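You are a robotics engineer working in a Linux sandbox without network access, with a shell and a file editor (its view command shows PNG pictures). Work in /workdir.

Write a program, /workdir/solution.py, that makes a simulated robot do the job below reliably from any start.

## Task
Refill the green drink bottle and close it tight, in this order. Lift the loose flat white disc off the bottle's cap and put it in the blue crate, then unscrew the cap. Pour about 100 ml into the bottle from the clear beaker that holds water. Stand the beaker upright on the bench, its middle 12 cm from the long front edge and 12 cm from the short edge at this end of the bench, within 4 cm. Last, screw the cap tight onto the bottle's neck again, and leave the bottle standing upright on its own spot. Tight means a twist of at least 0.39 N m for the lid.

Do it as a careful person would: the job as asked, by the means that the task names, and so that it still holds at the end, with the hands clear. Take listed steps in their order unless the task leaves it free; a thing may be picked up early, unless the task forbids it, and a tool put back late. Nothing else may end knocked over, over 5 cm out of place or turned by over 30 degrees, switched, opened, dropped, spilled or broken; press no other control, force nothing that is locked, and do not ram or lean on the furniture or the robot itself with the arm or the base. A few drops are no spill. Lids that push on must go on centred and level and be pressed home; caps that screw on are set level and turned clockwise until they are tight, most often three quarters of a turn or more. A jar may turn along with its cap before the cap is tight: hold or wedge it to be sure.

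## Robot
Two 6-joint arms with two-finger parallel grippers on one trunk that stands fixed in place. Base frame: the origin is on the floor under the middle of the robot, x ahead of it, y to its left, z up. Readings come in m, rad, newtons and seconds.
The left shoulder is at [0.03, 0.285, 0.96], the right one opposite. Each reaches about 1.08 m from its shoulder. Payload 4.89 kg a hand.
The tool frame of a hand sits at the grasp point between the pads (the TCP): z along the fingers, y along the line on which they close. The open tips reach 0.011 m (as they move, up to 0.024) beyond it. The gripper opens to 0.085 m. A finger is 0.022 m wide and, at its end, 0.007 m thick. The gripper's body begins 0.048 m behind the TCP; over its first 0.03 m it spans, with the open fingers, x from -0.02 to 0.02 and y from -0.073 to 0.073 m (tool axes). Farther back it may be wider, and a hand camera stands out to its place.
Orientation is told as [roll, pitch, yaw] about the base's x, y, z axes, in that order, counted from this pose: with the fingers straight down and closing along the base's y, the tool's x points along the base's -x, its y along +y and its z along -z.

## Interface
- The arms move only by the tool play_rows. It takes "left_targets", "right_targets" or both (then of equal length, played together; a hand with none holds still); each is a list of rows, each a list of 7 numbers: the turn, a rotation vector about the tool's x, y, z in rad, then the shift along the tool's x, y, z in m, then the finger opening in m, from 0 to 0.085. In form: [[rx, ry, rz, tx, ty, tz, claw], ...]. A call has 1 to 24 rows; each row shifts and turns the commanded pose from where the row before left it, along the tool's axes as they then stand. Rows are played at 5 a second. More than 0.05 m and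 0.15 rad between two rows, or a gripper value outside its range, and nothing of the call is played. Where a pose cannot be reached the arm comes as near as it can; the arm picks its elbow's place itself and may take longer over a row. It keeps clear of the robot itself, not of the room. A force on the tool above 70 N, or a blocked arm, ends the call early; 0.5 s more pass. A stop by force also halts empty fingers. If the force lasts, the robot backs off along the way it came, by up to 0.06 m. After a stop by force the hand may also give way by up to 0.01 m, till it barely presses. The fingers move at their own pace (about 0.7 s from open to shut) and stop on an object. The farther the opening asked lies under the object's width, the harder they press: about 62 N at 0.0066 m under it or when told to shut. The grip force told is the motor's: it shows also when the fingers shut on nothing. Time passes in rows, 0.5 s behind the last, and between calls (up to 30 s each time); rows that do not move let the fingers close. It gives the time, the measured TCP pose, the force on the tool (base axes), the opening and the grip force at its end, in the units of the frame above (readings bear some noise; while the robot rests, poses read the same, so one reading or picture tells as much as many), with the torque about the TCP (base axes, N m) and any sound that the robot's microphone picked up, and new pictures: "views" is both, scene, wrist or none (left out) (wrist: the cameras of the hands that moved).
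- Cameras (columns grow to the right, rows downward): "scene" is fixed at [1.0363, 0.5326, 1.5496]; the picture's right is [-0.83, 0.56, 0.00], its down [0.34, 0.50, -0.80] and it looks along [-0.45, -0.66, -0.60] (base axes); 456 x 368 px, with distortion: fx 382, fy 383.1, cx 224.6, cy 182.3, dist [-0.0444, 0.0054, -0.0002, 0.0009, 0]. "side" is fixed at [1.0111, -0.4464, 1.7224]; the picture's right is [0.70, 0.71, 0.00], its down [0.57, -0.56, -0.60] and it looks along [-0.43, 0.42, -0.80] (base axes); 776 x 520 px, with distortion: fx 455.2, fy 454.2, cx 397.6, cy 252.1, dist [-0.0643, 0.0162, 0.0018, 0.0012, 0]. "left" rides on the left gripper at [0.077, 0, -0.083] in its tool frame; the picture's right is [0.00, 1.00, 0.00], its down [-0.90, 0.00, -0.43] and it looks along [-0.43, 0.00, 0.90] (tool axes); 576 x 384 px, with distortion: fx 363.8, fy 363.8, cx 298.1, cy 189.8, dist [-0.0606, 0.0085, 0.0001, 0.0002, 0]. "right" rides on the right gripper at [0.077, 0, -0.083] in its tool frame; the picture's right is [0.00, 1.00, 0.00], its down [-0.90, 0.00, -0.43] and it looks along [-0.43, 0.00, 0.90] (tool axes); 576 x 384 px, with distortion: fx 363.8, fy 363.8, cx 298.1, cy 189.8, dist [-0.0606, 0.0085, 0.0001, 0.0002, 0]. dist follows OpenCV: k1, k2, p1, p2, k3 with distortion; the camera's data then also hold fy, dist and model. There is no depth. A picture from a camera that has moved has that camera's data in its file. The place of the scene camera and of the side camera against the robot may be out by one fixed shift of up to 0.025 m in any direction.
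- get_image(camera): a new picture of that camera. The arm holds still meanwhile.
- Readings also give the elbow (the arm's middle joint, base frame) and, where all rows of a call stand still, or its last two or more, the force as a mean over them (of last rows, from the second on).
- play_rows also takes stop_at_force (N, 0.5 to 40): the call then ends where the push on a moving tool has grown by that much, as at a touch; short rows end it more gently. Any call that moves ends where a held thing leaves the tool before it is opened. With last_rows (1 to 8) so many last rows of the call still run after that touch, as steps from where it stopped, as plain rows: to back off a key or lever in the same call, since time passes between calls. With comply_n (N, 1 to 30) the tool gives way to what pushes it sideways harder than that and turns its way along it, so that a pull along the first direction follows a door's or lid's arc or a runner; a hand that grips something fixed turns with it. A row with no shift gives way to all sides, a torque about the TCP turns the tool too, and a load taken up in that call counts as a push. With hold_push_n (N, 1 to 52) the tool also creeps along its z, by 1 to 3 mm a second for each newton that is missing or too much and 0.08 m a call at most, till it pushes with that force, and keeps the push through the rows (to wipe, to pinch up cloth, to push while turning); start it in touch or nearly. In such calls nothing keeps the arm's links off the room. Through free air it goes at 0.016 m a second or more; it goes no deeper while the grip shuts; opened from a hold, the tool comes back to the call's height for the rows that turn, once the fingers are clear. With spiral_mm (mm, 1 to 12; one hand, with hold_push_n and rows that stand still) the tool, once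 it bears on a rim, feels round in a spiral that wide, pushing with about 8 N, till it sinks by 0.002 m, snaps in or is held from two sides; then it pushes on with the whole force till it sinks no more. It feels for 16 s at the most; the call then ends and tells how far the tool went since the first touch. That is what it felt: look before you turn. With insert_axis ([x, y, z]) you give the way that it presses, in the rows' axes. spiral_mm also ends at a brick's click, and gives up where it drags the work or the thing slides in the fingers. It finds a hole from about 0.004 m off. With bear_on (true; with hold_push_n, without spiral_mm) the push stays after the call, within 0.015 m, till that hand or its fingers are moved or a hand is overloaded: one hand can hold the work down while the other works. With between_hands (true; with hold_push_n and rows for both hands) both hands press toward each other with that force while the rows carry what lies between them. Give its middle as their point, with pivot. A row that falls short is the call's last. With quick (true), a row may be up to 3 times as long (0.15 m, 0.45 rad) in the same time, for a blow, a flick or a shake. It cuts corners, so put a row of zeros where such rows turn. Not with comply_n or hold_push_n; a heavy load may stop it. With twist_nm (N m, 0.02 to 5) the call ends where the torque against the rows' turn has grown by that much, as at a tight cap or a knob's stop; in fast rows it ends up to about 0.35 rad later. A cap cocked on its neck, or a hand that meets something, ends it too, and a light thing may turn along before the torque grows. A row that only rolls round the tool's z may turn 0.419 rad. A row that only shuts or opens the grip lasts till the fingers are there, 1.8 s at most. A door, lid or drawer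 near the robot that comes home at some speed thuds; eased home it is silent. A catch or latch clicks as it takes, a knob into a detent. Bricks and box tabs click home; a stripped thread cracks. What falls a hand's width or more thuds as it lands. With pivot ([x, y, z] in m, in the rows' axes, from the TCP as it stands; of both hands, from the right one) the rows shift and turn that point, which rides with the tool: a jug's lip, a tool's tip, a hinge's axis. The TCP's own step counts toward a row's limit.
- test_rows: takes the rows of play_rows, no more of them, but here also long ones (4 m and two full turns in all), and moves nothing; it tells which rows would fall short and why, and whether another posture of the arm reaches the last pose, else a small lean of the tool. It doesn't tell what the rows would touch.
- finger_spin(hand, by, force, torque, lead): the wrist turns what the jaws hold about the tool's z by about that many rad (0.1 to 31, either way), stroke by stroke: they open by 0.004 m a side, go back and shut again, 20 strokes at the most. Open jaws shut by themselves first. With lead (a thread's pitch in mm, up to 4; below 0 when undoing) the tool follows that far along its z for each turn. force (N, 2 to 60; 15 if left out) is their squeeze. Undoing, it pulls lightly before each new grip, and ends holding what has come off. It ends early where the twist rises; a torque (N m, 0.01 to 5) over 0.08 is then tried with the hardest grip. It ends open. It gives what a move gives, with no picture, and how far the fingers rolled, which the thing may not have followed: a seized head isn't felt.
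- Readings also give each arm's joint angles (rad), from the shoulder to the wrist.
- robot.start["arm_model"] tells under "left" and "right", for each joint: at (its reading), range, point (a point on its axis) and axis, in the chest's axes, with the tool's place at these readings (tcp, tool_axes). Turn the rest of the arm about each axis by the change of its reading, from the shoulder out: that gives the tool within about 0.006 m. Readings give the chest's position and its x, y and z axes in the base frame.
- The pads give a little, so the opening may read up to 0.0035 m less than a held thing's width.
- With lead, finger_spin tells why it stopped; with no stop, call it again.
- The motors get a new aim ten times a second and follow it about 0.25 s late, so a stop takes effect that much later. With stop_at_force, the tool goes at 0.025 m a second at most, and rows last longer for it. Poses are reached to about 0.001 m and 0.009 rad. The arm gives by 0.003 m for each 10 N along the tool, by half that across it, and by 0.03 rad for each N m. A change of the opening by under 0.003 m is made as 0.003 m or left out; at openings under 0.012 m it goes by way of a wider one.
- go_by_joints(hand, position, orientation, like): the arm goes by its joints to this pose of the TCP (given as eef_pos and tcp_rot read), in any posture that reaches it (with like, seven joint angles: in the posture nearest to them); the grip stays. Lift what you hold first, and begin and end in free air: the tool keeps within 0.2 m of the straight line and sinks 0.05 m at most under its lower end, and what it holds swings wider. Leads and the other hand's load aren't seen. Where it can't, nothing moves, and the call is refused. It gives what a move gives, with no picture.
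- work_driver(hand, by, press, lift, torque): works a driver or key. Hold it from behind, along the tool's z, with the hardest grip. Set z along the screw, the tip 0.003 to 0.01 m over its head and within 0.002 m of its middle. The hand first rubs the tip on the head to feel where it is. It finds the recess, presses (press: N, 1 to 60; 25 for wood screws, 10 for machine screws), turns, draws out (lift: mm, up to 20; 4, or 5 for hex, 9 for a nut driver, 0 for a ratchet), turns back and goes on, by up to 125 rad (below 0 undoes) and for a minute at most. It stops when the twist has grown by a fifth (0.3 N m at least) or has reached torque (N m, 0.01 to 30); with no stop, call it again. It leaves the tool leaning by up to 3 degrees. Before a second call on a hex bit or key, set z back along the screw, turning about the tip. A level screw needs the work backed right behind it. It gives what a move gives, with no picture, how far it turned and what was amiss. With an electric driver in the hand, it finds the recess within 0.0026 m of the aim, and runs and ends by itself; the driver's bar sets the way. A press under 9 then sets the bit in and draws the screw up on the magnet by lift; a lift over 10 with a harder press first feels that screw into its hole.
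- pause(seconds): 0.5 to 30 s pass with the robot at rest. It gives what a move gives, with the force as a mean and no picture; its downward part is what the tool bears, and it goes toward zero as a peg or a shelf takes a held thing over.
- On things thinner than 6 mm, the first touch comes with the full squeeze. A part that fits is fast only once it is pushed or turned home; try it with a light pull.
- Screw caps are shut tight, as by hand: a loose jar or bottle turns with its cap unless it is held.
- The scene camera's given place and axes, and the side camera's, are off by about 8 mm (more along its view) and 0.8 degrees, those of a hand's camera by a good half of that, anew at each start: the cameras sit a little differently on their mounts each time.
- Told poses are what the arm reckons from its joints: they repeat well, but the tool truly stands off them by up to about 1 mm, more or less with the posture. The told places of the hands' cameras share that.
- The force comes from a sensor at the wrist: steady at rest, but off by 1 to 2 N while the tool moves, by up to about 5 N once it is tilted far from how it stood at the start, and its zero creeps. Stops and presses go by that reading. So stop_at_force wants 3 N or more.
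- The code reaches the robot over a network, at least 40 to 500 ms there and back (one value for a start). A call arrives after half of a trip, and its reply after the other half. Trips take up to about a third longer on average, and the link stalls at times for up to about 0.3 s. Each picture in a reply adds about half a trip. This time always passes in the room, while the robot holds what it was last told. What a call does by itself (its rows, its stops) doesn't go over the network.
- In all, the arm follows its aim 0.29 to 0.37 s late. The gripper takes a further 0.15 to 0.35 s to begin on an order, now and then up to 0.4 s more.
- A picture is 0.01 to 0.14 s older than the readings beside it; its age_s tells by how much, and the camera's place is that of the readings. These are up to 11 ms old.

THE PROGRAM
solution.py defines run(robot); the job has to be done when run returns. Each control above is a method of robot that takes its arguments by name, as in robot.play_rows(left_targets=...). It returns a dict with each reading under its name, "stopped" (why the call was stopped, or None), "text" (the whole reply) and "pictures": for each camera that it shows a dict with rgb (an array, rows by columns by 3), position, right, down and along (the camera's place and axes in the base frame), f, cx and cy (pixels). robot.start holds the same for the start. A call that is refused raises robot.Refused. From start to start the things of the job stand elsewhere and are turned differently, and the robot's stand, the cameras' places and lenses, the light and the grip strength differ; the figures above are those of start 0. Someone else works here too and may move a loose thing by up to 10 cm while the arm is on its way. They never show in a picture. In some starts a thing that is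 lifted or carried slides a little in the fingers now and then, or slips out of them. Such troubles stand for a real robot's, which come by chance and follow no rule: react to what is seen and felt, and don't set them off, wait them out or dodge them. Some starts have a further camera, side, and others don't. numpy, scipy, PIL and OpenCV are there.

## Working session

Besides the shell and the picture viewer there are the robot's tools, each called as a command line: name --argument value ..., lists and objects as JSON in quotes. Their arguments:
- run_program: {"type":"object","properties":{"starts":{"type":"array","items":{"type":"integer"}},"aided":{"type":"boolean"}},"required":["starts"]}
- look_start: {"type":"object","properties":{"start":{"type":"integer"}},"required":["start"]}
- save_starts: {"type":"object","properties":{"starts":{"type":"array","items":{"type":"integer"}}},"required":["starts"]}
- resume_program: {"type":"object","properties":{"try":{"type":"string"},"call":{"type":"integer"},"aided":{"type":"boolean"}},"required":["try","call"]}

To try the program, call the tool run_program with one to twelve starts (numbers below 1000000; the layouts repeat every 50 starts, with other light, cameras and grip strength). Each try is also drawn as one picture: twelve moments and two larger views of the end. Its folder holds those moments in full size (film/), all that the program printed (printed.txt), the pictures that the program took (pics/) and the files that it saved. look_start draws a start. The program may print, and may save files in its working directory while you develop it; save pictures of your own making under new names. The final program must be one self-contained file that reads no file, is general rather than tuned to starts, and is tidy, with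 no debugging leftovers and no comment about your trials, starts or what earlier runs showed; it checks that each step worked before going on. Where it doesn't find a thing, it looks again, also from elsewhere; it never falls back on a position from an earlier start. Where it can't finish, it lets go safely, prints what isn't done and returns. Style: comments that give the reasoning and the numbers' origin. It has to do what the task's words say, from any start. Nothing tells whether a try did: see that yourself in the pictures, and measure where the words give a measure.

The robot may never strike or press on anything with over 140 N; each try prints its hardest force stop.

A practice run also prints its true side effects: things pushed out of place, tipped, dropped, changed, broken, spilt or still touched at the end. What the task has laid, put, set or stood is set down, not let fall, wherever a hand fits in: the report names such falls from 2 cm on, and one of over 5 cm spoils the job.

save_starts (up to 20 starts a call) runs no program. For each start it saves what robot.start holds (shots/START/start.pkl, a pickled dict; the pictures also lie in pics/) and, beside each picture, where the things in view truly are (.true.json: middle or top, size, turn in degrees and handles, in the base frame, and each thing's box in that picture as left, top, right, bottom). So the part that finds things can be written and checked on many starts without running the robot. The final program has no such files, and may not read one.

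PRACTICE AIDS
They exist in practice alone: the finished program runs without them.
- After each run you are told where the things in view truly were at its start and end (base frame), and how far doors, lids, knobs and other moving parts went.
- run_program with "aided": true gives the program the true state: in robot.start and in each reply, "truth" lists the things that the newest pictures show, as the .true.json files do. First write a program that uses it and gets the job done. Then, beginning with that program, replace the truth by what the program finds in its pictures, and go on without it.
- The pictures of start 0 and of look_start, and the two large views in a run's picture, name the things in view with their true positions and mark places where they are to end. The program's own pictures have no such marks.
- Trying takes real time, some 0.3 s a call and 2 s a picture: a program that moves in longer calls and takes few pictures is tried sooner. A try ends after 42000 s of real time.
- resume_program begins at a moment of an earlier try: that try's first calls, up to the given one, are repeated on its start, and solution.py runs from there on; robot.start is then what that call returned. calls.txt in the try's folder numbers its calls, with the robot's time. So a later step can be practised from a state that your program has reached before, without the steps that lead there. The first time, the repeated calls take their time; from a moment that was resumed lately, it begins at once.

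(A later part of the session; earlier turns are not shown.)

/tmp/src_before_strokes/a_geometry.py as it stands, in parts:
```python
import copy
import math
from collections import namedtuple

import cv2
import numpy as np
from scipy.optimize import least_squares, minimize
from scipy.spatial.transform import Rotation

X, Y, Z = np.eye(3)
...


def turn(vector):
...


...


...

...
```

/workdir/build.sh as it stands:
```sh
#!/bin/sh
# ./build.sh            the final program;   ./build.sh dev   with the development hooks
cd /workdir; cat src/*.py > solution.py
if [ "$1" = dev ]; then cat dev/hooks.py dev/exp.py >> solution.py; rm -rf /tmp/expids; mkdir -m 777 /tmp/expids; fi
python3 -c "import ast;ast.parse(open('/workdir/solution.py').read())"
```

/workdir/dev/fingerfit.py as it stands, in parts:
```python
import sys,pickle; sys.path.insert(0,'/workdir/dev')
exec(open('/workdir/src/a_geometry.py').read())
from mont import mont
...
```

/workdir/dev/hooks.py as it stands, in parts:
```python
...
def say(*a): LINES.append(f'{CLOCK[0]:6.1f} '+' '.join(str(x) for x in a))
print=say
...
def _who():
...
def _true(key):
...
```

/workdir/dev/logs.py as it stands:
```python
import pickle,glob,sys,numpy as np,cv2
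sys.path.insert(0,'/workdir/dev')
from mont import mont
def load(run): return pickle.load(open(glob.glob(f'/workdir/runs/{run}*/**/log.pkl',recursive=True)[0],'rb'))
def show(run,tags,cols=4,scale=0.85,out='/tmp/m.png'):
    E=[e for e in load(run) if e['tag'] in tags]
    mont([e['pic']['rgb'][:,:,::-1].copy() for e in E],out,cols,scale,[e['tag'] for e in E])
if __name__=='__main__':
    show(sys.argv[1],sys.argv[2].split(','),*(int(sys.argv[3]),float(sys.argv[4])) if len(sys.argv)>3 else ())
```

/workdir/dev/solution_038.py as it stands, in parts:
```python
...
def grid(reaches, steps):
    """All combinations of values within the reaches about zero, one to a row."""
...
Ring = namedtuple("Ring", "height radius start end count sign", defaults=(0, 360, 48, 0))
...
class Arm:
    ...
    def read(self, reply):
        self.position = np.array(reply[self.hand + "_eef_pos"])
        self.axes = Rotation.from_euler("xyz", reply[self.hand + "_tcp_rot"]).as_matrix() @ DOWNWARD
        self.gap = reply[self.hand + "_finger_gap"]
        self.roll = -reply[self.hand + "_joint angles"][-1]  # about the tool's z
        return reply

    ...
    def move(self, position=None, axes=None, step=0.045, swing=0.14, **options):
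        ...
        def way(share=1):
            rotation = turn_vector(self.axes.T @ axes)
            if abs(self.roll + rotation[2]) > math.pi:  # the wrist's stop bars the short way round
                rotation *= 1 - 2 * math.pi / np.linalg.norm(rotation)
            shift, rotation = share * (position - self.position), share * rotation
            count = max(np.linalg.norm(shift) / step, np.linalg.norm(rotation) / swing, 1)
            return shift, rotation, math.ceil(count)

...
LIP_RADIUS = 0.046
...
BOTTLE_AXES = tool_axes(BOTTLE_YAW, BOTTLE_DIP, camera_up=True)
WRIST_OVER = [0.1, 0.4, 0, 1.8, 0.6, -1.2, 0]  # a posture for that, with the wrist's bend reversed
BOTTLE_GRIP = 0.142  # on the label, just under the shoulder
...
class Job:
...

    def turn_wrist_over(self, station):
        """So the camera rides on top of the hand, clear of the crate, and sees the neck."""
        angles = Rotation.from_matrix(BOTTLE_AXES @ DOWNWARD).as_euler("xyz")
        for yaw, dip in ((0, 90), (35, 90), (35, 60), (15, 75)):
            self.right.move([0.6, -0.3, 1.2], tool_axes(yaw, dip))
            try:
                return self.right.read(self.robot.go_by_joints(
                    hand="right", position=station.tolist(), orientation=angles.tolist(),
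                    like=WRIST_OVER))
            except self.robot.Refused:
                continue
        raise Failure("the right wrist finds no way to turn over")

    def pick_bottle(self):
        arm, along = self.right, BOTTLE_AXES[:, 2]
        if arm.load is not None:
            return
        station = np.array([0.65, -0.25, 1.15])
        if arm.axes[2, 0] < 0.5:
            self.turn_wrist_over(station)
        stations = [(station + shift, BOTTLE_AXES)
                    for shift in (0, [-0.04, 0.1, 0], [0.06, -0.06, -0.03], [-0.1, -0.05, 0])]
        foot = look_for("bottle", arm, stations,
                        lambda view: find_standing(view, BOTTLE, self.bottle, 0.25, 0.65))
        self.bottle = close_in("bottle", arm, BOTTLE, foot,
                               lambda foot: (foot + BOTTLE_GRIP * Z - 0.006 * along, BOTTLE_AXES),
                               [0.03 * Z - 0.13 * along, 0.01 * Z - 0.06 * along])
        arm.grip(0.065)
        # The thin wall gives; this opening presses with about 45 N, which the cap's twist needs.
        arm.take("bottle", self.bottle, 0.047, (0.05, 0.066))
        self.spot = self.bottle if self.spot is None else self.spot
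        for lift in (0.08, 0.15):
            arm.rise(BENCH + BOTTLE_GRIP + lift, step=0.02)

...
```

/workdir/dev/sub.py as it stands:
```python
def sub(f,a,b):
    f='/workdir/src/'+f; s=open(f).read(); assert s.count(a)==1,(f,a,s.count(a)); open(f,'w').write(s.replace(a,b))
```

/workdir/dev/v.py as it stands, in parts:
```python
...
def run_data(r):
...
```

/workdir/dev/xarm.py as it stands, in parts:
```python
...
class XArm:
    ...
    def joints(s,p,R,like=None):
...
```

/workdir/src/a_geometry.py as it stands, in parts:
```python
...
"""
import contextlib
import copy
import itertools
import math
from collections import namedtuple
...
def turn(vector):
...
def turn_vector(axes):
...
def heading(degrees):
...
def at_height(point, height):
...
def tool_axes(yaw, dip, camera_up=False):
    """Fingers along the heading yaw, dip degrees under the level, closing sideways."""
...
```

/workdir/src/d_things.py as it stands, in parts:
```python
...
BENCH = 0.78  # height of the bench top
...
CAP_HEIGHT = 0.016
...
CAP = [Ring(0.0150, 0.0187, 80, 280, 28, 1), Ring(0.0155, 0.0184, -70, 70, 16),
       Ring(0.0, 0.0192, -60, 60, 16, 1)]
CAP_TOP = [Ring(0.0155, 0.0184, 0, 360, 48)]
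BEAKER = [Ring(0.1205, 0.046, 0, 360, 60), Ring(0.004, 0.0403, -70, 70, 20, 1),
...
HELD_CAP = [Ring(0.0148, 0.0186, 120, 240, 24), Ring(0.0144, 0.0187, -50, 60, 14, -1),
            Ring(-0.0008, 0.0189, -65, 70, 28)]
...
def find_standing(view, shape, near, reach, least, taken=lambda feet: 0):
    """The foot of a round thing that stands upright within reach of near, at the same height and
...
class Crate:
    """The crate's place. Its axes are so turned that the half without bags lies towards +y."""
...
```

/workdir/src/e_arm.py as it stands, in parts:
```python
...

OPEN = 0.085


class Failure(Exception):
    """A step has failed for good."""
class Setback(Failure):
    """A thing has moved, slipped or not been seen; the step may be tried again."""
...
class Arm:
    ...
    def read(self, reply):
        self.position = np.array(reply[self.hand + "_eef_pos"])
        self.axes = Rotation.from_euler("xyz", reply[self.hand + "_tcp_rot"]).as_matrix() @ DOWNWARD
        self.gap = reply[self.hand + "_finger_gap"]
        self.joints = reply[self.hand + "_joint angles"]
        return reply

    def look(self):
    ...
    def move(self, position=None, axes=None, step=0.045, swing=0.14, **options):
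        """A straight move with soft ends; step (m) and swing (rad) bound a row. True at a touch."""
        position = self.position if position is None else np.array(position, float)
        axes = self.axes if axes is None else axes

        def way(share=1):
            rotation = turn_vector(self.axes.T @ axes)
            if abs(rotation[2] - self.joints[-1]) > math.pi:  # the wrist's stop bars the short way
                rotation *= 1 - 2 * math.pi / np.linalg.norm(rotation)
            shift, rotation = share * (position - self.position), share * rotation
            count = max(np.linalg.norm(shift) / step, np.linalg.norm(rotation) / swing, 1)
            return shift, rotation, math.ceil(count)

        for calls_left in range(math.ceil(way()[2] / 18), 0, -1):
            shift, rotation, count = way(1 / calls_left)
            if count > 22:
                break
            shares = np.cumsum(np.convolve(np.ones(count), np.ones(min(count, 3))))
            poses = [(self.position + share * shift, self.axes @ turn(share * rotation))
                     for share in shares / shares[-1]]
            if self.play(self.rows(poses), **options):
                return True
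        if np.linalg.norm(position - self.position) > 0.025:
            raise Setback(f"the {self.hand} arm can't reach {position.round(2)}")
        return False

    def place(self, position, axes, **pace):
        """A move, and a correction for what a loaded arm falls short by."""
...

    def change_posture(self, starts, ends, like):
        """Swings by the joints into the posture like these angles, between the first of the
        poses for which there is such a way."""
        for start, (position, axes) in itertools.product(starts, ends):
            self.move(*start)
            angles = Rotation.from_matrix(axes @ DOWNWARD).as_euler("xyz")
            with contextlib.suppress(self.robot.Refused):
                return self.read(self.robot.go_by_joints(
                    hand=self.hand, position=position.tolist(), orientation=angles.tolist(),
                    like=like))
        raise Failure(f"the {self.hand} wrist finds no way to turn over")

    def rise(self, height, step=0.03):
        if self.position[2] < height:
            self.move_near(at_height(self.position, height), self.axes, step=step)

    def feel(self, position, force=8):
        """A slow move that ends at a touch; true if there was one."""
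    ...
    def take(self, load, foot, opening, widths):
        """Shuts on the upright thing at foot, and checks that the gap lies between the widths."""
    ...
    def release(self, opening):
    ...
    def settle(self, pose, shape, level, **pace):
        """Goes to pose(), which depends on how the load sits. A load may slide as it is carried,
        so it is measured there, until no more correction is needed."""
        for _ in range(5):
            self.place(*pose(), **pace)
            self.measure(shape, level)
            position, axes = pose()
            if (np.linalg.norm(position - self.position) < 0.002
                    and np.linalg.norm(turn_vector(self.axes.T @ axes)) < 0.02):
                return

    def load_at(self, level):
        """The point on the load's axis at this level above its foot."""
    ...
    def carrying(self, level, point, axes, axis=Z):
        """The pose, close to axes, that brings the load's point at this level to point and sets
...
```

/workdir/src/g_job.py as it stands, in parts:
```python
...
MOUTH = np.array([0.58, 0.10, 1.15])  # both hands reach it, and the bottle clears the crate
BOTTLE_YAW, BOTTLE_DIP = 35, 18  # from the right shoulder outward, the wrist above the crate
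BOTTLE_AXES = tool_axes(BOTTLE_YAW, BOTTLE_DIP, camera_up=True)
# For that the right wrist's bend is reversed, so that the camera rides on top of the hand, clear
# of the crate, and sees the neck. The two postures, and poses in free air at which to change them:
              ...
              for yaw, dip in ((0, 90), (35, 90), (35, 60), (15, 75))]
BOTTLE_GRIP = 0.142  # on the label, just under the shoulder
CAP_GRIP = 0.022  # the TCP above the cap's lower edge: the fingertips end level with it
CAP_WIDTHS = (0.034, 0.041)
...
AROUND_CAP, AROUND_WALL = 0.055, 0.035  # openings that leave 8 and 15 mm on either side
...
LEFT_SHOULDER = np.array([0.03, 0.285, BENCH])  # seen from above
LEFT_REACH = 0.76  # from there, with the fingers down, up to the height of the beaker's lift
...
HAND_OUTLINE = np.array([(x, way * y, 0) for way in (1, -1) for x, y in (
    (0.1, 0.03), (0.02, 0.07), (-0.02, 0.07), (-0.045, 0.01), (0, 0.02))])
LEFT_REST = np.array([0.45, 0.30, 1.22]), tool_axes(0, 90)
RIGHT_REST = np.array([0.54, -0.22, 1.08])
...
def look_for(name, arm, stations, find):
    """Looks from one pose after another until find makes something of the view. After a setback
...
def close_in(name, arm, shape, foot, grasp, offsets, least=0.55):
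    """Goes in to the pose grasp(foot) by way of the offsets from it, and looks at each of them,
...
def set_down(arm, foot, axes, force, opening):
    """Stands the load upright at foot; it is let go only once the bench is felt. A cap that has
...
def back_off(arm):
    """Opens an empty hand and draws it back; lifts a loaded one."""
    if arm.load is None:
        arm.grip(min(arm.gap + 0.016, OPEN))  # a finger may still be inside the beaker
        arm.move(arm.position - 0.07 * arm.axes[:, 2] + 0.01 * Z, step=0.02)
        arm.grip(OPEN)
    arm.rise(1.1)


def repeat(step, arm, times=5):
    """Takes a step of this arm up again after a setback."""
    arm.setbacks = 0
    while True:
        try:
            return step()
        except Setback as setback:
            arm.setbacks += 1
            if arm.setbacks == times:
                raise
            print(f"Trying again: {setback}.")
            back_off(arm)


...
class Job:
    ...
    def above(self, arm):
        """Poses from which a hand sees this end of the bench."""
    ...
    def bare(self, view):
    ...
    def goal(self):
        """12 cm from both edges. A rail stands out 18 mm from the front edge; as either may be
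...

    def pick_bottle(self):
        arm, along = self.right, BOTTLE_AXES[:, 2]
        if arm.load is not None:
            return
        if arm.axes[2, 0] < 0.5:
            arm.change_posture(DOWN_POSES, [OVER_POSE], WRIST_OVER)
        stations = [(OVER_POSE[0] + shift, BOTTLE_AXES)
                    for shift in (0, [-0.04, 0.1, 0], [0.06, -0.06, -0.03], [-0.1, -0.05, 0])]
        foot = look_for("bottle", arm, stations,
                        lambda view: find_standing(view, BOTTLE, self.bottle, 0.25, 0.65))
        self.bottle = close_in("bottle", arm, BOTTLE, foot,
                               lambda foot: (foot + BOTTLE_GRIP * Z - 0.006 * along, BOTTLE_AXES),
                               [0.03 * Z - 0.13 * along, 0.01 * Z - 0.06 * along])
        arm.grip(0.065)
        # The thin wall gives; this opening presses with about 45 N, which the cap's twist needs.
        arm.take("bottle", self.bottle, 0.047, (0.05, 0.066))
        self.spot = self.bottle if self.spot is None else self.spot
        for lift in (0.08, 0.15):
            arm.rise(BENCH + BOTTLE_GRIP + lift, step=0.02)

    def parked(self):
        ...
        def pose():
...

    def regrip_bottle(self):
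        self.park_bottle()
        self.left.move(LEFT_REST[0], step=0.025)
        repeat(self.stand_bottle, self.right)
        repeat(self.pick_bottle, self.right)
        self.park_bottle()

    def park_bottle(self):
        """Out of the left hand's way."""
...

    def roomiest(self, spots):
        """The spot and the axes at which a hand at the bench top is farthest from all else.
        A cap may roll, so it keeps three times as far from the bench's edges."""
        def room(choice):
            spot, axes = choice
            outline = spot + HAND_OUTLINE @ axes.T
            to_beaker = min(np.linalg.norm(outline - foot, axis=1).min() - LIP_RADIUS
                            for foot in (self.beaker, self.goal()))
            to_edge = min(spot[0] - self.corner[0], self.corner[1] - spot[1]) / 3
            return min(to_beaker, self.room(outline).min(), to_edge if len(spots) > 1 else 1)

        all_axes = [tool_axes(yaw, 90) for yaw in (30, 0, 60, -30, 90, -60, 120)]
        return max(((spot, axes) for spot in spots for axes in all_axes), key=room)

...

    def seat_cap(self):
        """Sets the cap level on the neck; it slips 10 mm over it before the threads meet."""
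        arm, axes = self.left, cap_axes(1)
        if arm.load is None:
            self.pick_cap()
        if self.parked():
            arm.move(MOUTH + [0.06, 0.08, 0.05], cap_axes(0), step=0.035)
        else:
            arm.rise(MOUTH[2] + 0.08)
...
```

```bash
cd /workdir && python3 - <<'E'
exec(open('dev/sub.py').read())
# back to the single wrist turn
s=open('src/e_arm.py').read(); a=s.index('    def change_posture'); b=s.index('    def rise'); open('src/e_arm.py','w').write(s[:a]+s[b:])
sub('e_arm.py','''        self.joints = reply[self.hand + "_joint angles"]
''','''        self.roll = -reply[self.hand + "_joint angles"][-1]  # about the tool's z
''')
sub('e_arm.py','''            if abs(rotation[2] - self.joints[-1]) > math.pi:  # the wrist's stop bars the short way
''','''            if abs(self.roll + rotation[2]) > math.pi:  # the wrist's stop bars the short way round
''')
sub('a_geometry.py','import contextlib\nimport copy\nimport itertools\n','import copy\n')
s=open('src/g_job.py').read(); old=open('dev/solution_038.py').read()
a=s.index("# For that the right wrist's"); b=s.index('BOTTLE_GRIP = ')
s=s[:a]+old[old.index('WRIST_OVER = '):old.index('BOTTLE_GRIP = ')]+s[b:]
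a=s.index('    def pick_bottle'); b=s.index('        foot = look_for("bottle", arm, stations,')
s=s[:a]+old[old.index('    def turn_wrist_over'):old.index('        foot = look_for("bottle", arm, stations,')]+s[b:]
open('src/g_job.py','w').write(s)

sub('d_things.py','''CAP_TOP = [''','''CAP_FLOOR = [Ring(0.0017, 0.0165, 120, 240, 20, -1)]  # inside, under the dark far wall
UPTURNED_CAP = CAP_FLOOR + [Ring(0.0156, 0.0164, 100, 260, 20, 1), Ring(0.0148, 0.0188, -60, 60, 16),
                            Ring(0.0, 0.019, -60, 60, 16, 1)]
CAP_TOP = [''')
sub('g_job.py','''        station = np.array([0.65, -0.25, 1.15])
''','''        station, arm.opening = np.array([0.65, -0.25, 1.15]), OPEN
''')
sub('g_job.py','''        if arm.load is None:
            raise Failure("the bottle has been lost on the way")
''','''        if arm.load is None:
            self.regrip_bottle()
            raise Setback("the bottle had to be picked up again")
''')
sub('g_job.py','''    def regrip_bottle(self):
        self.park_bottle()
        self.left.move(LEFT_REST[0], step=0.025)
        repeat(self.stand_bottle, self.right)
''','''    def regrip_bottle(self, meanwhile=lambda: None):
        """Stands the bottle on its spot and takes it anew."""
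        self.park_bottle()
        self.left.move(LEFT_REST[0], step=0.025)
        repeat(self.stand_bottle, self.right)
        meanwhile()
''')
s=open('src/g_job.py').read(); a=s.index('    def roomiest'); b=s.index('    def seat_cap')
s=s[:a]+'''    def roomiest(self, spot, beakers):
        """The most room that a hand on the bench top at spot can have, and its axes for that."""
        def room(axes):
            outline = spot + HAND_OUTLINE @ axes.T
            to_beakers = np.linalg.norm(outline[:, None] - beakers, axis=-1) - LIP_RADIUS
            return min(to_beakers.min(), self.room(outline).min())

        axes = max((tool_axes(yaw, 90) for yaw in (30, 0, 60, -30, 90, -60, 120)), key=room)
        return room(axes), axes

    def lay_cap(self):
        """On the bench's bare front part, out of the way of the beaker and of its goal."""
        arm, beakers = self.left, [self.beaker, self.goal()]
        self.park_bottle()
        if arm.load is None and not self.pick_cap():
            return  # it has fallen close to the beaker, which will be gone when it is needed

        def room(spot):  # a cap may roll, so it keeps three times as far from the bench's edges
            to_edge = min(spot[0] - self.corner[0], self.corner[1] - spot[1])
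            return min(self.roomiest(spot, beakers)[0], to_edge / 3)

        spots = self.corner + [0.2, -0.2, 0] + grid([0.16, 0.16, 0], [0.02, 0.02, 0])
        spot = max(spots[np.linalg.norm(spots - LEFT_SHOULDER, axis=1) < LEFT_REACH], key=room)
        axes = self.roomiest(spot, beakers)[1]
        arm.move(at_height(spot, 1.08), axes, step=0.035)
        arm.settle(lambda: arm.carrying(0, spot + 0.06 * Z, axes), HELD_CAP, CAP_HEIGHT / 2,
                   step=0.035)
        set_down(arm, spot, axes, 4, AROUND_CAP)
        self.cap = spot
        arm.rise(1.0)

    def pick_cap(self):
        """From where it was laid, or has fallen; false if the hand has no room there."""
        arm, middle = self.left, self.corner + [0.25, -0.25, 0]
        self.park_bottle()
        arm.rise(1.05)
        arm.opening = AROUND_CAP
        stations, searches = self.above(arm), [(CAP, middle, 0.25, 0.8)]
        if self.cap is None:
            searches.append((UPTURNED_CAP, middle, 0.25, 0.8))
        else:  # in some light it is as bright as the bench; at its own place that will do
            searches.insert(0, (CAP, self.cap, 0.01, 0.55))
            stations.insert(0, (at_height(self.cap, 1.05),
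                                self.roomiest(self.cap, [self.beaker])[1]))

        def find(view):
            for shape, *where in searches:
                foot = find_standing(self.bare(view), shape, *where)
                if foot is not None:
                    return shape, foot

        shape, foot = look_for("cap", arm, stations, find)
        room, axes = self.roomiest(foot, [self.beaker])
        if room < 0:
            return False
        foot = close_in("cap", arm, shape, foot, lambda foot: (foot + CAP_GRIP * Z, axes),
                        [0.16 * Z, 0.05 * Z])
        has_fallen, self.cap = self.cap is None, None
        is_upturned = has_fallen and find_standing(arm.look(), CAP_FLOOR, foot, 0, 0.5) is not None
        arm.take("cap", foot, 0.02, CAP_WIDTHS)
        arm.move(arm.position + 0.2 * Z, step=0.03)
        if is_upturned:
            self.regrip_bottle(meanwhile=self.turn_cap_over)
        return True

    def turn_cap_over(self):
        """The right hand takes the cap from the side, between the left fingers, rolls it over and
        hands it back."""
        left, right = self.left, self.right
        level, along = tool_axes(BOTTLE_YAW, 0, camera_up=True), heading(BOTTLE_YAW)
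        position, axes = left.carrying(CAP_HEIGHT / 2, MOUTH, tool_axes(BOTTLE_YAW - 90, 90))

        def hand_over(giver, taker, start, end):
            taker.place(*start)
            if taker.feel(end):
                raise Failure("the hands have touched while passing the cap")
            taker.take("cap", MOUTH - CAP_HEIGHT / 2 * Z, 0.02, CAP_WIDTHS)
            giver.release(AROUND_CAP)
            giver.move(giver.position - 0.1 * giver.axes[:, 2], step=0.02)

        right.opening = AROUND_CAP
        right.move(RIGHT_REST, level)
        left.place(position, axes, step=0.03)
        # The right fingertips pass the cap's middle by 1 cm.
        hand_over(left, right, (MOUTH - 0.08 * along, level), MOUTH - 0.012 * along)
        right.move(axes=level @ turn(math.pi * Z))
        hand_over(right, left, (position + 0.04 * Z, axes), position)
        left.move(LEFT_REST[0], step=0.025)
        right.move(axes=level)

'''+s[b:]
open('src/g_job.py','w').write(s)
sub('g_job.py','''        if arm.load is None:
            self.pick_cap()
        if self.parked():''','''        if arm.load is None and not self.pick_cap():
            raise Failure("there is no room for the hand where the cap lies")
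        if self.parked():''')
E
awk 'length>100{print FILENAME": "FNR}' src/*.py
cat > /tmp/t.py <<'E'
# room at the cap's spot, all 50 layouts, from the true places
exec(open('/workdir/dev/v.py').read())
for f in 'efg': exec(open(glob.glob(f'/workdir/src/{f}_*.py')[0]).read())
import json
out=[]
for s in range(50):
    T=[]
    for f in glob.glob(f'/workdir/shots/{s}/**/*.true.json',recursive=True):
        j=json.load(open(f)); T+=j['things'] if isinstance(j,dict) else j
    g=lambda n:[t for t in T if t['name']==n][0]
    job=Job.__new__(Job); b=g('lab bench')['centre']; job.corner=np.array([b[0]-0.927+0.448,b[1]+1.615+0.268,BENCH])
    c=g('sample crate'); job.crate=Crate(*c['centre'][:2],math.radians(c['yaw']))
    job.glass=at_height(g('drinking glass')['centre'],BENCH); job.beaker=at_height([t for t in T if t['name']=='beaker' and abs(t['size'][0]-.092)<.003][0]['centre'],BENCH)
    beakers=[job.beaker,job.goal()]; t0=time.time()
    def room(spot):
        to_edge = min(spot[0] - job.corner[0], job.corner[1] - spot[1]); return min(job.roomiest(spot, beakers)[0], to_edge / 3)
    spots = job.corner + [0.2, -0.2, 0] + grid([0.16, 0.16, 0], [0.02, 0.02, 0])
    spot = max(spots[np.linalg.norm(spots - LEFT_SHOULDER, axis=1) < LEFT_REACH], key=room)
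    out.append((room(spot),job.roomiest(spot,[job.goal()])[0],job.room(spot),time.time()-t0))
print(c['size']); out=np.array(out); print(np.sort(out[:,0])[:8]*1000,np.sort(out[:,1])[:8]*1000,out[:,2].min(),out[:,3].max())
E
python3 /tmp/t.py
```

```text
src/d_things.py: 25Traceback (most recent call last):
  File "/tmp/t.py", line 13, in <module>
    job.glass=at_height(g('drinking glass')['centre'],BENCH); job.beaker=at_height([t for t in T if t['name']=='beaker' and abs(t['size'][0]-.092)<.003][0]['centre'],BENCH)
                        ~^^^^^^^^^^^^^^^^^^
  File "/tmp/t.py", line 10, in <lambda>
    g=lambda n:[t for t in T if t['name']==n][0]
               ~~~~~~~~~~~~~~~~~~~~~~~~~~~~~~^^^
IndexError: list index out of range
```

```bash
cd /workdir && python3 - <<'E'
exec(open('dev/sub.py').read())
sub('d_things.py','''UPTURNED_CAP = CAP_FLOOR + [Ring(0.0156, 0.0164, 100, 260, 20, 1), Ring(0.0148, 0.0188, -60, 60, 16),
                            Ring(0.0, 0.019, -60, 60, 16, 1)]
''','''UPTURNED_CAP = CAP_FLOOR + [Ring(0.0156, 0.0164, 100, 260, 20, 1),
                            Ring(0.0148, 0.0188, -60, 60, 16), Ring(0.0, 0.019, -60, 60, 16, 1)]
''')
E
sed -i "s/job.glass=at_height(g('drinking glass')\['centre'\],BENCH)/job.glass=np.array([b[0]-0.927+0.839,b[1]+1.515+0.171,BENCH])/" /tmp/t.py; python3 /tmp/t.py; grep -h "corner" runs/041_start29/log.txt
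```

```text
[0.225, 0.3, 0.1]
[13.33 13.33 13.33 13.33 16.65 19.   19.34 19.68] [15.29 15.29 15.29 18.48 19.34 21.23 22.6  23.28] 0.05058903043150786 0.10256576538085938
   7.2    corner None
   9.6    corner [458.5 366.6 780. ]
```

```bash
cd /workdir && grep -h "Trying again" runs/0[23]*/printed.txt | sed 's/.*Trying again: //' | sort | uniq -c | sort -rn; grep -l "isn't where" runs/*/printed.txt | tr '\n' ' '
cat > dev/exp.py <<'E'
EXP=[dict(FAULT='upturn')]
ONCE=set()
def once(k):
    if k in ONCE: return False
    ONCE.add(k); say('INJECT',k); return True
_lay=Job.lay_cap
def lay_cap(s):
    if once('upturn'):
        s.regrip_bottle(meanwhile=s.turn_cap_over); say('flipped')
        arm=s.left; spot=s.goal()+[0.02,0.0,0]
        r,ax=s.roomiest(spot,[s.beaker])
        if r<0.01: spot=s.goal()+[0.0,-0.1,0]; r,ax=s.roomiest(spot,[s.beaker])
        arm.move(at_height(spot,1.08),ax); arm.move(at_height(spot,0.86)); arm.feel(spot+0.01*Z,4); arm.release(AROUND_CAP)
        raise Setback('the cap has slipped out of the fingers')
    return _lay(s)
Job.lay_cap=lay_cap
_tco=Job.turn_cap_over
def tco(s):
    _tco(s); s.left.look(); t,_=_true('cap'); say('after turning',t and (t['tilt'],(s.left.load_at(0.008)-t['centre'])*1000))
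Job.turn_cap_over=tco
E
rm -rf /tmp/expids; mkdir /tmp/expids; ./build.sh dev
```

```text
     21 the left arm can't reach [0.8 0.2 1.1].
     15 the left arm can't reach [0.8 0.1 1.1].
      6 the left arm can't reach [0.8 0.3 1.1].
      5 the bottle had slid in the fingers.
      3 the left arm can't reach [0.8 0.  1.1].
      3 the left arm can't reach [0.7 0.  1.1].
      3 the left arm can't reach [0.6 0.1 1.2].
      3 the cap hasn't met the bench where it should.
      3 the cap binds on the neck.
      2 the cap has slipped out of the fingers.
      2 the cap didn't sit tight.
      2 the beaker has slipped out of the fingers.
      1 the water isn't seen in the beaker.
      1 the right arm can't reach [ 1.  -0.   1.1].
      1 the disc isn't where it was seen.
      1 the cap isn't where it was seen.
      1 the bottle stands beside its spot.
      1 the bottle isn't where it was seen.
      1 the bottle has slipped out of the fingers.
      1 the beaker isn't where it was seen.
runs/036_start40/printed.txt 
```

run_program --starts '[38,43]' --aided true

```text
start 38: the program ran to its end; ended at 483 s after 297 calls; force stops 0; side effects: none; picture: runs/042_start38/film.png
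truly, at the start (base frame, m): plastic lid middle [0.91, -0.015, 1.014], turned -90.0 degrees; sample crate middle [0.653, -0.072, 0.83], turned 70.0 degrees; drink bottle middle [0.91, -0.015, 0.892], turned -35.0 degrees; beaker middle [0.755, 0.289, 0.841], turned 4.0 degrees; lab bench middle [0.977, -1.515, 0.39], turned -90.0 degrees
truly, at the end (base frame, m): plastic lid middle [0.716, -0.066, 0.789], turned -44.0 degrees; sample crate middle [0.653, -0.072, 0.83], turned 70.0 degrees; drink bottle middle [0.912, -0.015, 0.892], turned -36.0 degrees; beaker middle [0.617, 0.247, 0.841], turned 7.0 degrees; lab bench middle [0.977, -1.515, 0.39], turned -90.0 degrees
truly, parts that move: left gas strut turns from -40 (shut) to 25 (open) degrees: -0 at the start, -0 to -0 on the way, -0 at the end; left strut rod slides from -10 (shut) to 135 (open) mm: 0.2 at the start, 0.2 to 0.2 on the way, 0.2 at the end
   0.0 EXP 1 {'FAULT': 'upturn'}
 127.4 INJECT upturn
 197.0 after turning (175, array([ 0.2,  0. , -0.1]))
 204.1 Trying again: the right arm can't reach [ 0.6 -0.3  1.2].
 206.1 Trying again: the right arm can't reach [ 0.6 -0.2  1.2].
 262.1 Trying again: the right arm can't reach [ 0.7 -0.2  1.1].
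 267.3 Trying again: the right arm can't reach [ 0.6 -0.1  1.1].
 272.6 Trying again: the right arm can't reach [ 0.7 -0.3  1.1].
 278.0 Trying again: the right arm can't reach [ 0.6 -0.3  1.1].
 283.3 Trying again: the right arm can't reach [ 0.7 -0.2  1.1].
 306.5 Trying again: the right arm can't reach [ 0.7 -0.2  1.1].
 311.9 Trying again: the right arm can't reach [ 0.6 -0.1  1.1].
 317.4 Trying again: the right arm can't reach [ 0.7 -0.3  1.1].
 322.7 Trying again: the right arm can't reach [ 0.6 -0.3  1.1].
 328.1 Trying again: the right arm can't reach [ 0.7 -0.2  1.1].
 351.0 Trying again: the right arm can't reach [ 0.7 -0.2  1.1].
 356.4 Trying again: the right arm can't reach [ 0.6 -0.1  1.1].
 361.7 Trying again: the right arm can't reach [ 0.7 -0.3  1.1].
 367.1 Trying again: the right arm can't reach [ 0.6 -0.3  1.1].
 372.7 Trying again: the right arm can't reach [ 0.7 -0.2  1.1].
 394.9 Trying again: the right arm can't reach [ 0.7 -0.2  1.1].
 400.3 Trying again: the right arm can't reach [ 0.6 -0.1  1.1].
 405.7 Trying again: the right arm can't reach [ 0.7 -0.3  1.1].
 411.0 Trying again: the right arm can't reach [ 0.6 -0.3  1.1].
 416.6 Trying again: the right arm can't reach [ 0.7 -0.2  1.1].
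 438.7 Trying again: the right arm can't reach [ 0.7 -0.2  1.1].
 444.1 Trying again: the right arm can't reach [ 0.6 -0.1  1.1].
 449.7 Trying again: the right arm can't reach [ 0.7 -0.3  1.1].
 455.1 Trying again: the right arm can't reach [ 0.6 -0.3  1.1].
 460.5 Stopped: the right arm can't reach [ 0.7 -0.2  1.1].
 460.5 Not done: pour the water; stand the beaker at its goal; screw the cap tight; stand the bottle on its spot.

start 43: the program ran to its end; ended at 509 s after 311 calls; force stops 0; side effects: none; picture: runs/042_start43/film.png
truly, at the start (base frame, m): plastic lid middle [0.86, -0.115, 1.014], turned -90.0 degrees; sample crate middle [0.621, -0.221, 0.83], turned -99.0 degrees; drink bottle middle [0.86, -0.115, 0.892], turned -35.0 degrees; beaker middle [0.597, 0.061, 0.841], turned -7.0 degrees; lab bench middle [0.927, -1.615, 0.39], turned -90.0 degrees
truly, at the end (base frame, m): plastic lid middle [0.586, -0.183, 0.789], turned -33.0 degrees; sample crate middle [0.653, -0.221, 0.83], turned -99.0 degrees; drink bottle middle [0.862, -0.116, 0.892], turned -37.0 degrees; beaker middle [0.568, 0.148, 0.841], turned -10.0 degrees; lab bench middle [0.927, -1.615, 0.39], turned -90.0 degrees
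   0.0 EXP 0 {'FAULT': 'upturn'}
 133.7 INJECT upturn
 204.3 after turning (175, array([ 1. , -1.1,  2.8]))
 208.8 Trying again: the right arm was stopped: stopped in row 15 (right hand): the arm was blocked (forearm on something outside); the commanded pose is now the measured one.
 212.2 Trying again: the right arm was stopped: stopped in row 5 (right hand): the arm was blocked (forearm on something outside); the commanded pose is now the measured one.
 221.4 Trying again: the right arm can't reach [ 0.5 -0.2  1.1].
 225.1 Trying again: the right arm can't reach [ 0.5 -0.2  1.1].
 274.4 Trying again: the right arm can't reach [ 0.7 -0.2  1.1].
 279.9 Trying again: the right arm can't reach [ 0.6 -0.1  1.1].
 285.5 Trying again: the right arm can't reach [ 0.7 -0.3  1.1].
 291.0 Trying again: the right arm can't reach [ 0.6 -0.3  1.1].
 296.5 Trying again: the right arm can't reach [ 0.7 -0.2  1.1].
 320.0 Trying again: the right arm can't reach [ 0.7 -0.2  1.1].
 325.5 Trying again: the right arm can't reach [ 0.6 -0.1  1.1].
 331.0 Trying again: the right arm can't reach [ 0.7 -0.3  1.1].
 336.7 Trying again: the right arm can't reach [ 0.6 -0.3  1.1].
 342.2 Trying again: the right arm can't reach [ 0.7 -0.2  1.1].
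 366.5 Trying again: the right arm can't reach [ 0.7 -0.2  1.1].
 372.0 Trying again: the right arm can't reach [ 0.6 -0.1  1.1].
 377.5 Trying again: the right arm can't reach [ 0.7 -0.3  1.1].
 383.0 Trying again: the right arm can't reach [ 0.6 -0.3  1.1].
 388.5 Trying again: the right arm can't reach [ 0.7 -0.2  1.1].
 417.8 Trying again: the right arm can't reach [ 0.7 -0.2  1.1].
 423.4 Trying again: the right arm can't reach [ 0.6 -0.1  1.1].
 428.9 Trying again: the right arm can't reach [ 0.7 -0.3  1.1].
 434.4 Trying again: the right arm can't reach [ 0.6 -0.3  1.1].
 440.1 Trying again: the right arm can't reach [ 0.7 -0.2  1.1].
 462.8 Trying again: the right arm can't reach [ 0.7 -0.2  1.1].
 468.3 Trying again: the right arm can't reach [ 0.6 -0.1  1.1].
 473.9 Trying again: the right arm can't reach [ 0.7 -0.3  1.1].
 479.4 Trying again: the right arm can't reach [ 0.6 -0.3  1.1].
 484.9 Stopped: the right arm can't reach [ 0.7 -0.2  1.1].
 484.9 Not done: pour the water; stand the beaker at its goal; screw the cap tight; stand the bottle on its spot.
```

```bash
cd /workdir && head -c 600 runs/042_start38/calls.txt | head -3; python3 - <<'E'
exec(open('/workdir/dev/v.py').read())
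for r in ('042_start38','042_start43'):
    print(r); print('\n'.join(l[:170] for l in open(f'runs/{r}/log.txt').read().split('\n') if l and 150<float(l[:6])<215))
    L,M=run_data(r)
    for e in L:
        if e['cam']=='right' and 150<e.get('clock',0)<300: print(e['clock'],e['tag'][-40:],e['p'],e['R'][:,0],e['R'][:,2])
st=pickle.load(open('shots/0/start.pkl','rb')); print([j['range'] for j in st['arm_model']['right']['joints']] if 'joints' in st['arm_model']['right'] else st['arm_model']['right'])
E
```

```text
1 2.6 s play_rows
2 2.6 s get_image
3 4.8 s play_rows
042_start38
 154.7    find regrip_bottle/stand_bottle BOTTLE [-1.6  0.4 -0.5] 0.94
 197.0 after turning (175, array([ 0.2,  0. , -0.1]))
 204.1 Trying again: the right arm can't reach [ 0.6 -0.3  1.2].
 206.1 Trying again: the right arm can't reach [ 0.6 -0.2  1.2].
 213.0    held lay_cap cap 0.84 moved [-0.4 -1.  -0.2] [-4.3 -1.3  0.2] err [ 1.2 -0.2 -0.1] tilt 4.4 175
154.7 regrip_bottle/stand_bottle [ 0.8  -0.09  1.01] [0.25 0.17 0.95] [ 0.78  0.54 -0.31]
042_start43
 154.3    regrip_bottle/stand_bottle play_rows {'stop_at_force': 4} stopped in row 8 (right hand): the force on the tool changed p [ 853.8 -118.9  923.7] F [-0.4, 0.8, 2.
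 161.2    find regrip_bottle/stand_bottle BOTTLE [-0.5  0.5  0.4] 0.94
 204.3 after turning (175, array([ 1. , -1.1,  2.8]))
 208.8    regrip_bottle/pick_bottle/turn_wrist_over play_rows {} stopped in row 15 (right hand): the arm was blocked (forearm p [ 523.1  -81.4 1187. ] F [-4.6, 3.9, 1.4] 
 208.8 Trying again: the right arm was stopped: stopped in row 15 (right hand): the arm was blocked (forearm on something outside); the commanded pose is now the measured
 212.2    regrip_bottle play_rows {} stopped in row 5 (right hand): the arm was blocked (forearm  p [ 528.   -99.  1185.9] F [-4.5, 4.0, 0.9] M -0.11 
 212.2 Trying again: the right arm was stopped: stopped in row 5 (right hand): the arm was blocked (forearm on something outside); the commanded pose is now the measured 
161.2 regrip_bottle/stand_bottle [ 0.75 -0.19  1.01] [0.25 0.18 0.95] [ 0.78  0.54 -0.31]
{'at': [0.15097, -0.21712, 0.0, 1.45526, 1.23814, 1.57062, 0.15132], 'range': [[-2.96706, 2.96706], [-1.65806, 1.95477], [0.0, 0.0], [0.03491, 2.86234], [-1.15192, 4.76475], [-2.96706, 2.96706], [-3.05433, 3.05433]], 'point': [[0.06, -0.42, 0.0], [0.0393, -0.2836, 0.0], [0.0393, -0.2836, 0.0], [-0.0316, -0.4268, 0.415], [0.3347, -0.3711, 0.543], [0.3156, -0.2456, 0.543], [0.4145, -0.2305, 0.443]], 'axis': [[0.0, 0.0, 1.0], [-0.1504, 0.9886, 0.0], [0.0, 0.0, 0.0], [-0.1504, 0.9886, 0.0], [0.1504, -0.9886, 0.0], [-0.9886, -0.1504, 0.0], [-0.0001, 0.0002, -1.0]], 'slides': [False, False, False, False, False, False, False], 'tcp': [0.4145, -0.2305, 0.301], 'tool_axes': [[-1.0, 0.0004, 0.0001], [0.0004, 1.0, 0.0002], [-0.0001, 0.0002, -1.0]]}
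```

```bash
cd /workdir && python3 - <<'E'
exec(open('dev/sub.py').read())
sub('e_arm.py','''        self.roll = -reply[self.hand + "_joint angles"][-1]  # about the tool's z
''','''        self.roll = reply[self.hand + "_joint angles"][-1]  # about the tool's z
''')
sub('e_arm.py','''            if abs(self.roll + rotation[2]) > math.pi:  # the wrist's stop bars the short way round
''','''            if abs(self.roll + rotation[2]) > ROLL_STOP:  # it bars the short way round
''')
sub('e_arm.py','''OPEN = 0.085
''','''OPEN = 0.085
ROLL_STOP = 3.05  # rad either way, by the arm's model
''')
sub('e_arm.py','''        if np.linalg.norm(position - self.position) > 0.025:
            raise Setback(f"the {self.hand} arm can't reach {position.round(2)}")
        return False
''','''        if not self.is_at(position, axes, 0.025, 0.2):
            raise Setback(f"the {self.hand} arm can't reach {position.round(2)}")
        return False

    def is_at(self, position, axes, distance, angle):
        return (np.linalg.norm(position - self.position) < distance
                and np.linalg.norm(turn_vector(self.axes.T @ axes)) < angle)
''')
sub('e_arm.py','''            position, axes = pose()
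            if (np.linalg.norm(position - self.position) < 0.002
                    and np.linalg.norm(turn_vector(self.axes.T @ axes)) < 0.02):
                return
''','''            if self.is_at(*pose(), 0.002, 0.02):
                return
''')
sub('g_job.py','''            if arm.setbacks == times:
                raise
''','''            if arm.setbacks == times:
                raise Failure(setback) from None
''')
sub('g_job.py','''        right.move(axes=level @ turn(math.pi * Z))
''','''        right.move(axes=level @ turn((ROLL_STOP - 0.05) * Z))  # the rest is measured and made up
''')
E
awk 'length>100{print FILENAME": "FNR}' src/*.py
cat >> dev/hooks.py <<'E'
_mv=Arm.move
def move(s,position=None,axes=None,*a,**k):
    r=_mv(s,position,axes,*a,**k)
    if not r and axes is not None:
        off=np.linalg.norm(turn_vector(s.axes.T@axes))
        if off>0.06 or abs(s.roll)>2.6: say('   ANGLE',_who(),s.hand,round(off,3),'roll',s.roll)
    return r
Arm.move=move
E
rm -rf /tmp/expids; mkdir /tmp/expids; ./build.sh dev
```

```text
(no output)
```

run_program --starts '[38,43]' --aided true

```text
start 38: the program ran to its end; ended at 103 s after 63 calls; force stops 0; side effects: drink was pushed out of place; drink is still touched; picture: runs/043_start38/film.png
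truly, at the start (base frame, m): plastic lid middle [0.91, -0.015, 1.014], turned -90.0 degrees; sample crate middle [0.653, -0.072, 0.83], turned 70.0 degrees; drink bottle middle [0.91, -0.015, 0.892], turned -35.0 degrees; beaker middle [0.755, 0.289, 0.841], turned 4.0 degrees; lab bench middle [0.977, -1.515, 0.39], turned -90.0 degrees
truly, at the end (base frame, m): plastic lid middle [0.714, -0.064, 0.789], turned -44.0 degrees; sample crate middle [0.653, -0.072, 0.83], turned 70.0 degrees; drink bottle middle [0.583, 0.101, 1.039], turned -36.0 degrees; beaker middle [0.755, 0.289, 0.841], turned 4.0 degrees; lab bench middle [0.977, -1.515, 0.39], turned -90.0 degrees; lid middle [0.583, 0.101, 1.148], turned 61.0 degrees; sample bag middle [0.597, -0.007, 0.836], turned 160.0 degrees; sample bag middle [0.578, -0.024, 0.842], turned 160.0 degrees; sample bag middle [0.579, -0.038, 0.837], turned 160.0 degrees; sample bag middle [0.577, -0.062, 0.845], turned 160.0 degrees; sample bag middle [0.561, -0.07, 0.841], turned 160.0 degrees; sample bag middle [0.559, -0.093, 0.848], turned 160.0 degrees; sample bag middle [0.56, -0.109, 0.845], turned 160.0 degrees; drinking glass middle [0.889, 0.171, 0.838], turned -90.0 degrees
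solution.py:615: RuntimeWarning: divide by zero encountered in scalar divide
  rotation *= 1 - 2 * math.pi / np.linalg.norm(rotation)
solution.py:615: RuntimeWarning: invalid value encountered in multiply
  rotation *= 1 - 2 * math.pi / np.linalg.norm(rotation)
  r = _umath_linalg.det(a, signature=signature)
   0.0 EXP 1 {'FAULT': 'upturn'}
 102.0 Trying again: the left arm can't reach [0.6 0.1 1.2].
 103.4 CRASH Traceback (most recent call last):
  File "solution.py", line 823, in repeat
    return step()
  File "solution.py", line 1098, in unscrew
    self.turn_cap(-CAP_STROKE / 24)
    ~~~~~~~~

start 43: the program ran to its end; ended at 109 s after 64 calls; force stops 0; side effects: drink was pushed out of place; drink is still touched; picture: runs/043_start43/film.png
truly, at the start (base frame, m): plastic lid middle [0.86, -0.115, 1.014], turned -90.0 degrees; sample crate middle [0.621, -0.221, 0.83], turned -99.0 degrees; drink bottle middle [0.86, -0.115, 0.892], turned -35.0 degrees; beaker middle [0.597, 0.061, 0.841], turned -7.0 degrees; lab bench middle [0.927, -1.615, 0.39], turned -90.0 degrees
truly, at the end (base frame, m): plastic lid middle [0.567, -0.184, 0.789], turned -37.0 degrees; sample crate middle [0.621, -0.221, 0.83], turned -99.0 degrees; drink bottle middle [0.582, 0.1, 1.037], turned -36.0 degrees; beaker middle [0.597, 0.061, 0.841], turned -7.0 degrees; lab bench middle [0.927, -1.615, 0.39], turned -90.0 degrees; lid middle [0.581, 0.1, 1.146], turned 61.0 degrees; drinking glass middle [0.839, 0.071, 0.838], turned -90.0 degrees; sample bag middle [0.705, -0.167, 0.845], turned -9.0 degrees; sample bag middle [0.709, -0.182, 0.848], turned -9.0 degrees; sample bag middle [0.712, -0.205, 0.841], turned -9.0 degrees;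 sample bag middle [0.698, -0.216, 0.845], turned -9.0 degrees; sample bag middle [0.7, -0.241, 0.837], turned -9.0 degrees; sample bag middle [0.704, -0.253, 0.842], turned -9.0 degrees
solution.py:615: RuntimeWarning: divide by zero encountered in scalar divide
  rotation *= 1 - 2 * math.pi / np.linalg.norm(rotation)
solution.py:615: RuntimeWarning: invalid value encountered in multiply
  rotation *= 1 - 2 * math.pi / np.linalg.norm(rotation)
  r = _umath_linalg.det(a, signature=signature)
   0.0 EXP 0 {'FAULT': 'upturn'}
 107.4 Trying again: the left arm can't reach [0.6 0.1 1.2].
 109.1 CRASH Traceback (most recent call last):
  File "solution.py", line 823, in repeat
    return step()
  File "solution.py", line 1098, in unscrew
    self.turn_cap(-CAP_STROKE / 24)
    ~~~~~~~~
```

```bash
cd /workdir && python3 - <<'E'
import pickle
st=pickle.load(open('shots/0/start.pkl','rb'))
for h in ('left','right'):
    m=st['arm_model'][h]; print(h,m['axis'][0],m['axis'][-1],m['range'][-1],m['tool_axes'])
E
```

```text
left [0.0, 0.0, -1.0] [0.0003, -0.001, 1.0] [-3.05433, 3.05433] [[-1.0, 0.0013, 0.0003], [0.0013, 1.0, 0.001], [-0.0003, 0.001, -1.0]]
right [0.0, 0.0, 1.0] [-0.0001, 0.0002, -1.0] [-3.05433, 3.05433] [[-1.0, 0.0004, 0.0001], [0.0004, 1.0, 0.0002], [-0.0001, 0.0002, -1.0]]
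```

```bash
cd /workdir && python3 - <<'E'
exec(open('dev/sub.py').read())
sub('e_arm.py','''        self.roll = reply[self.hand + "_joint angles"][-1]  # about the tool's z
''','''        # The last joint's turn about the tool's z; the arms are mirror images.
        self.roll = reply[self.hand + "_joint angles"][-1] * (1 if self.hand == "right" else -1)
''')
sub('e_arm.py','''            if abs(self.roll + rotation[2]) > ROLL_STOP:  # it bars the short way round
''','''            if abs(self.roll + rotation[2]) > math.pi:  # the wrist's stop bars the short way round
''')
sub('e_arm.py','''ROLL_STOP = 3.05  # rad either way, by the arm's model
''','')
sub('g_job.py','''        right.move(axes=level @ turn((ROLL_STOP - 0.05) * Z))  # the rest is measured and made up
''','''        right.move(axes=level @ turn(3.0 * Z))  # up to the wrist's stop; the rest is made up later
''')
E
awk 'length>100{print FILENAME": "FNR}' src/*.py; rm -rf /tmp/expids; mkdir /tmp/expids; ./build.sh dev
```

```text
(no output)
```

run_program --starts '[38,43]' --aided true

```text
start 38: the program ran to its end; ended at 561 s after 332 calls; force stops 0; side effects: none; picture: runs/044_start38/film.png
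truly, at the start (base frame, m): plastic lid middle [0.91, -0.015, 1.014], turned -90.0 degrees; sample crate middle [0.653, -0.072, 0.83], turned 70.0 degrees; drink bottle middle [0.91, -0.015, 0.892], turned -35.0 degrees; beaker middle [0.755, 0.289, 0.841], turned 4.0 degrees; lab bench middle [0.977, -1.515, 0.39], turned -90.0 degrees
truly, at the end (base frame, m): plastic lid middle [0.717, -0.066, 0.789], turned -44.0 degrees; sample crate middle [0.653, -0.072, 0.83], turned 70.0 degrees; drink bottle middle [0.911, -0.013, 0.892], turned -39.0 degrees; beaker middle [0.618, 0.246, 0.841], turned 5.0 degrees; lab bench middle [0.977, -1.515, 0.39], turned -90.0 degrees; lid middle [0.911, -0.013, 1.0], turned -23.0 degrees; sample bag middle [0.577, -0.062, 0.845], turned 160.0 degrees; sample bag middle [0.56, -0.109, 0.845], turned 160.0 degrees; sample bag middle [0.559, -0.093, 0.848], turned 160.0 degrees; sample bag middle [0.561, -0.07, 0.841], turned 160.0 degrees; sample bag middle [0.579, -0.038, 0.837], turned 160.0 degrees; sample bag middle [0.578, -0.024, 0.842], turned 160.0 degrees; sample bag middle [0.597, -0.007, 0.836], turned 160.0 degrees; test order form middle [0.774, -0.36, 0.78], its own corners [[0.743, -0.464, 0.78], [0.862, -0.423, 0.78], [0.804, -0.257, 0.78], [0.686, -0.297, 0.78]], 100% lying open; lid middle [1.052, -0.197, 0.86], turned -90.0 degrees; monitor middle [1.134, -0.276, 1.035], turned -90.0 degrees
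truly, parts that move: left gas strut turns from -40 (shut) to 25 (open) degrees: -0 at the start, -0 to -0 on the way, -0 at the end
   0.0 EXP 1 {'FAULT': 'upturn'}
 126.0 INJECT upturn
 202.9 after turning (171, array([-0.3,  0.4,  0.5]))
 228.5 flipped
 238.1 Trying again: the cap has slipped out of the fingers.
 251.0 Trying again: the cap isn't where it was seen.
 341.7 after turning (8, array([-0.1,  0.4, -0.4]))
 432.0 STROKE of 100 water 205 onset 63.6
 449.7 POURED 93

start 43: the program ran to its end; ended at 561 s after 309 calls; force stops 1, the hardest at 110 N; side effects: none; picture: runs/044_start43/film.png
truly, at the start (base frame, m): plastic lid middle [0.86, -0.115, 1.014], turned -90.0 degrees; sample crate middle [0.621, -0.221, 0.83], turned -99.0 degrees; drink bottle middle [0.86, -0.115, 0.892], turned -35.0 degrees; beaker middle [0.597, 0.061, 0.841], turned -7.0 degrees; lab bench middle [0.927, -1.615, 0.39], turned -90.0 degrees
truly, at the end (base frame, m): plastic lid middle [0.567, -0.181, 0.789], turned -36.0 degrees; sample crate middle [0.621, -0.221, 0.83], turned -99.0 degrees; drink bottle middle [0.861, -0.113, 0.892], turned -40.0 degrees; beaker middle [0.568, 0.148, 0.841], turned -11.0 degrees; lab bench middle [0.927, -1.615, 0.39], turned -90.0 degrees; sample bag middle [0.697, -0.218, 0.844], turned -9.0 degrees; sample bag middle [0.709, -0.182, 0.848], turned -9.0 degrees; sample bag middle [0.704, -0.255, 0.842], turned -9.0 degrees; sample bag middle [0.712, -0.205, 0.841], turned -9.0 degrees; sample bag middle [0.705, -0.167, 0.845], turned -9.0 degrees; sample bag middle [0.699, -0.242, 0.837], turned -9.0 degrees; sample bag middle [0.688, -0.276, 0.835], turned -9.0 degrees; silica gel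 packet middle [0.804, -0.412, 0.783], turned -84.0 degrees; test order form middle [0.724, -0.46, 0.78], its own corners [[0.693, -0.564, 0.78], [0.812, -0.523, 0.78], [0.754, -0.357, 0.78], [0.636, -0.397, 0.78]], 100% lying open; lid middle [1.002, -0.297, 0.86], turned -90.0 degrees; monitor middle [1.084, -0.376, 1.035], turned -90.0 degrees
   0.0 EXP 0 {'FAULT': 'upturn'}
 133.2 INJECT upturn
 209.8 after turning (172, array([0.6, 0.4, 0.5]))
 235.3 flipped
 241.4 Trying again: the left arm was stopped: stopped in row 7 (left hand): the force on the tool passed its limit at 110 N (the readings are from after the stop); the commanded pose is now the measu
 312.2 STROKE of 100 water 143 onset 69.5
 330.9 POURED 94
 397.8 Trying again: the cap hasn't slipped over the neck.
 425.7 Trying again: the cap hasn't slipped over the neck.
 453.6 Trying again: the cap hasn't slipped over the neck.
 482.5 Trying again: the cap hasn't slipped over the neck.
 510.4 Stopped: the cap hasn't slipped over the neck.
 510.4 Not done: screw the cap tight; stand the bottle on its spot.
```

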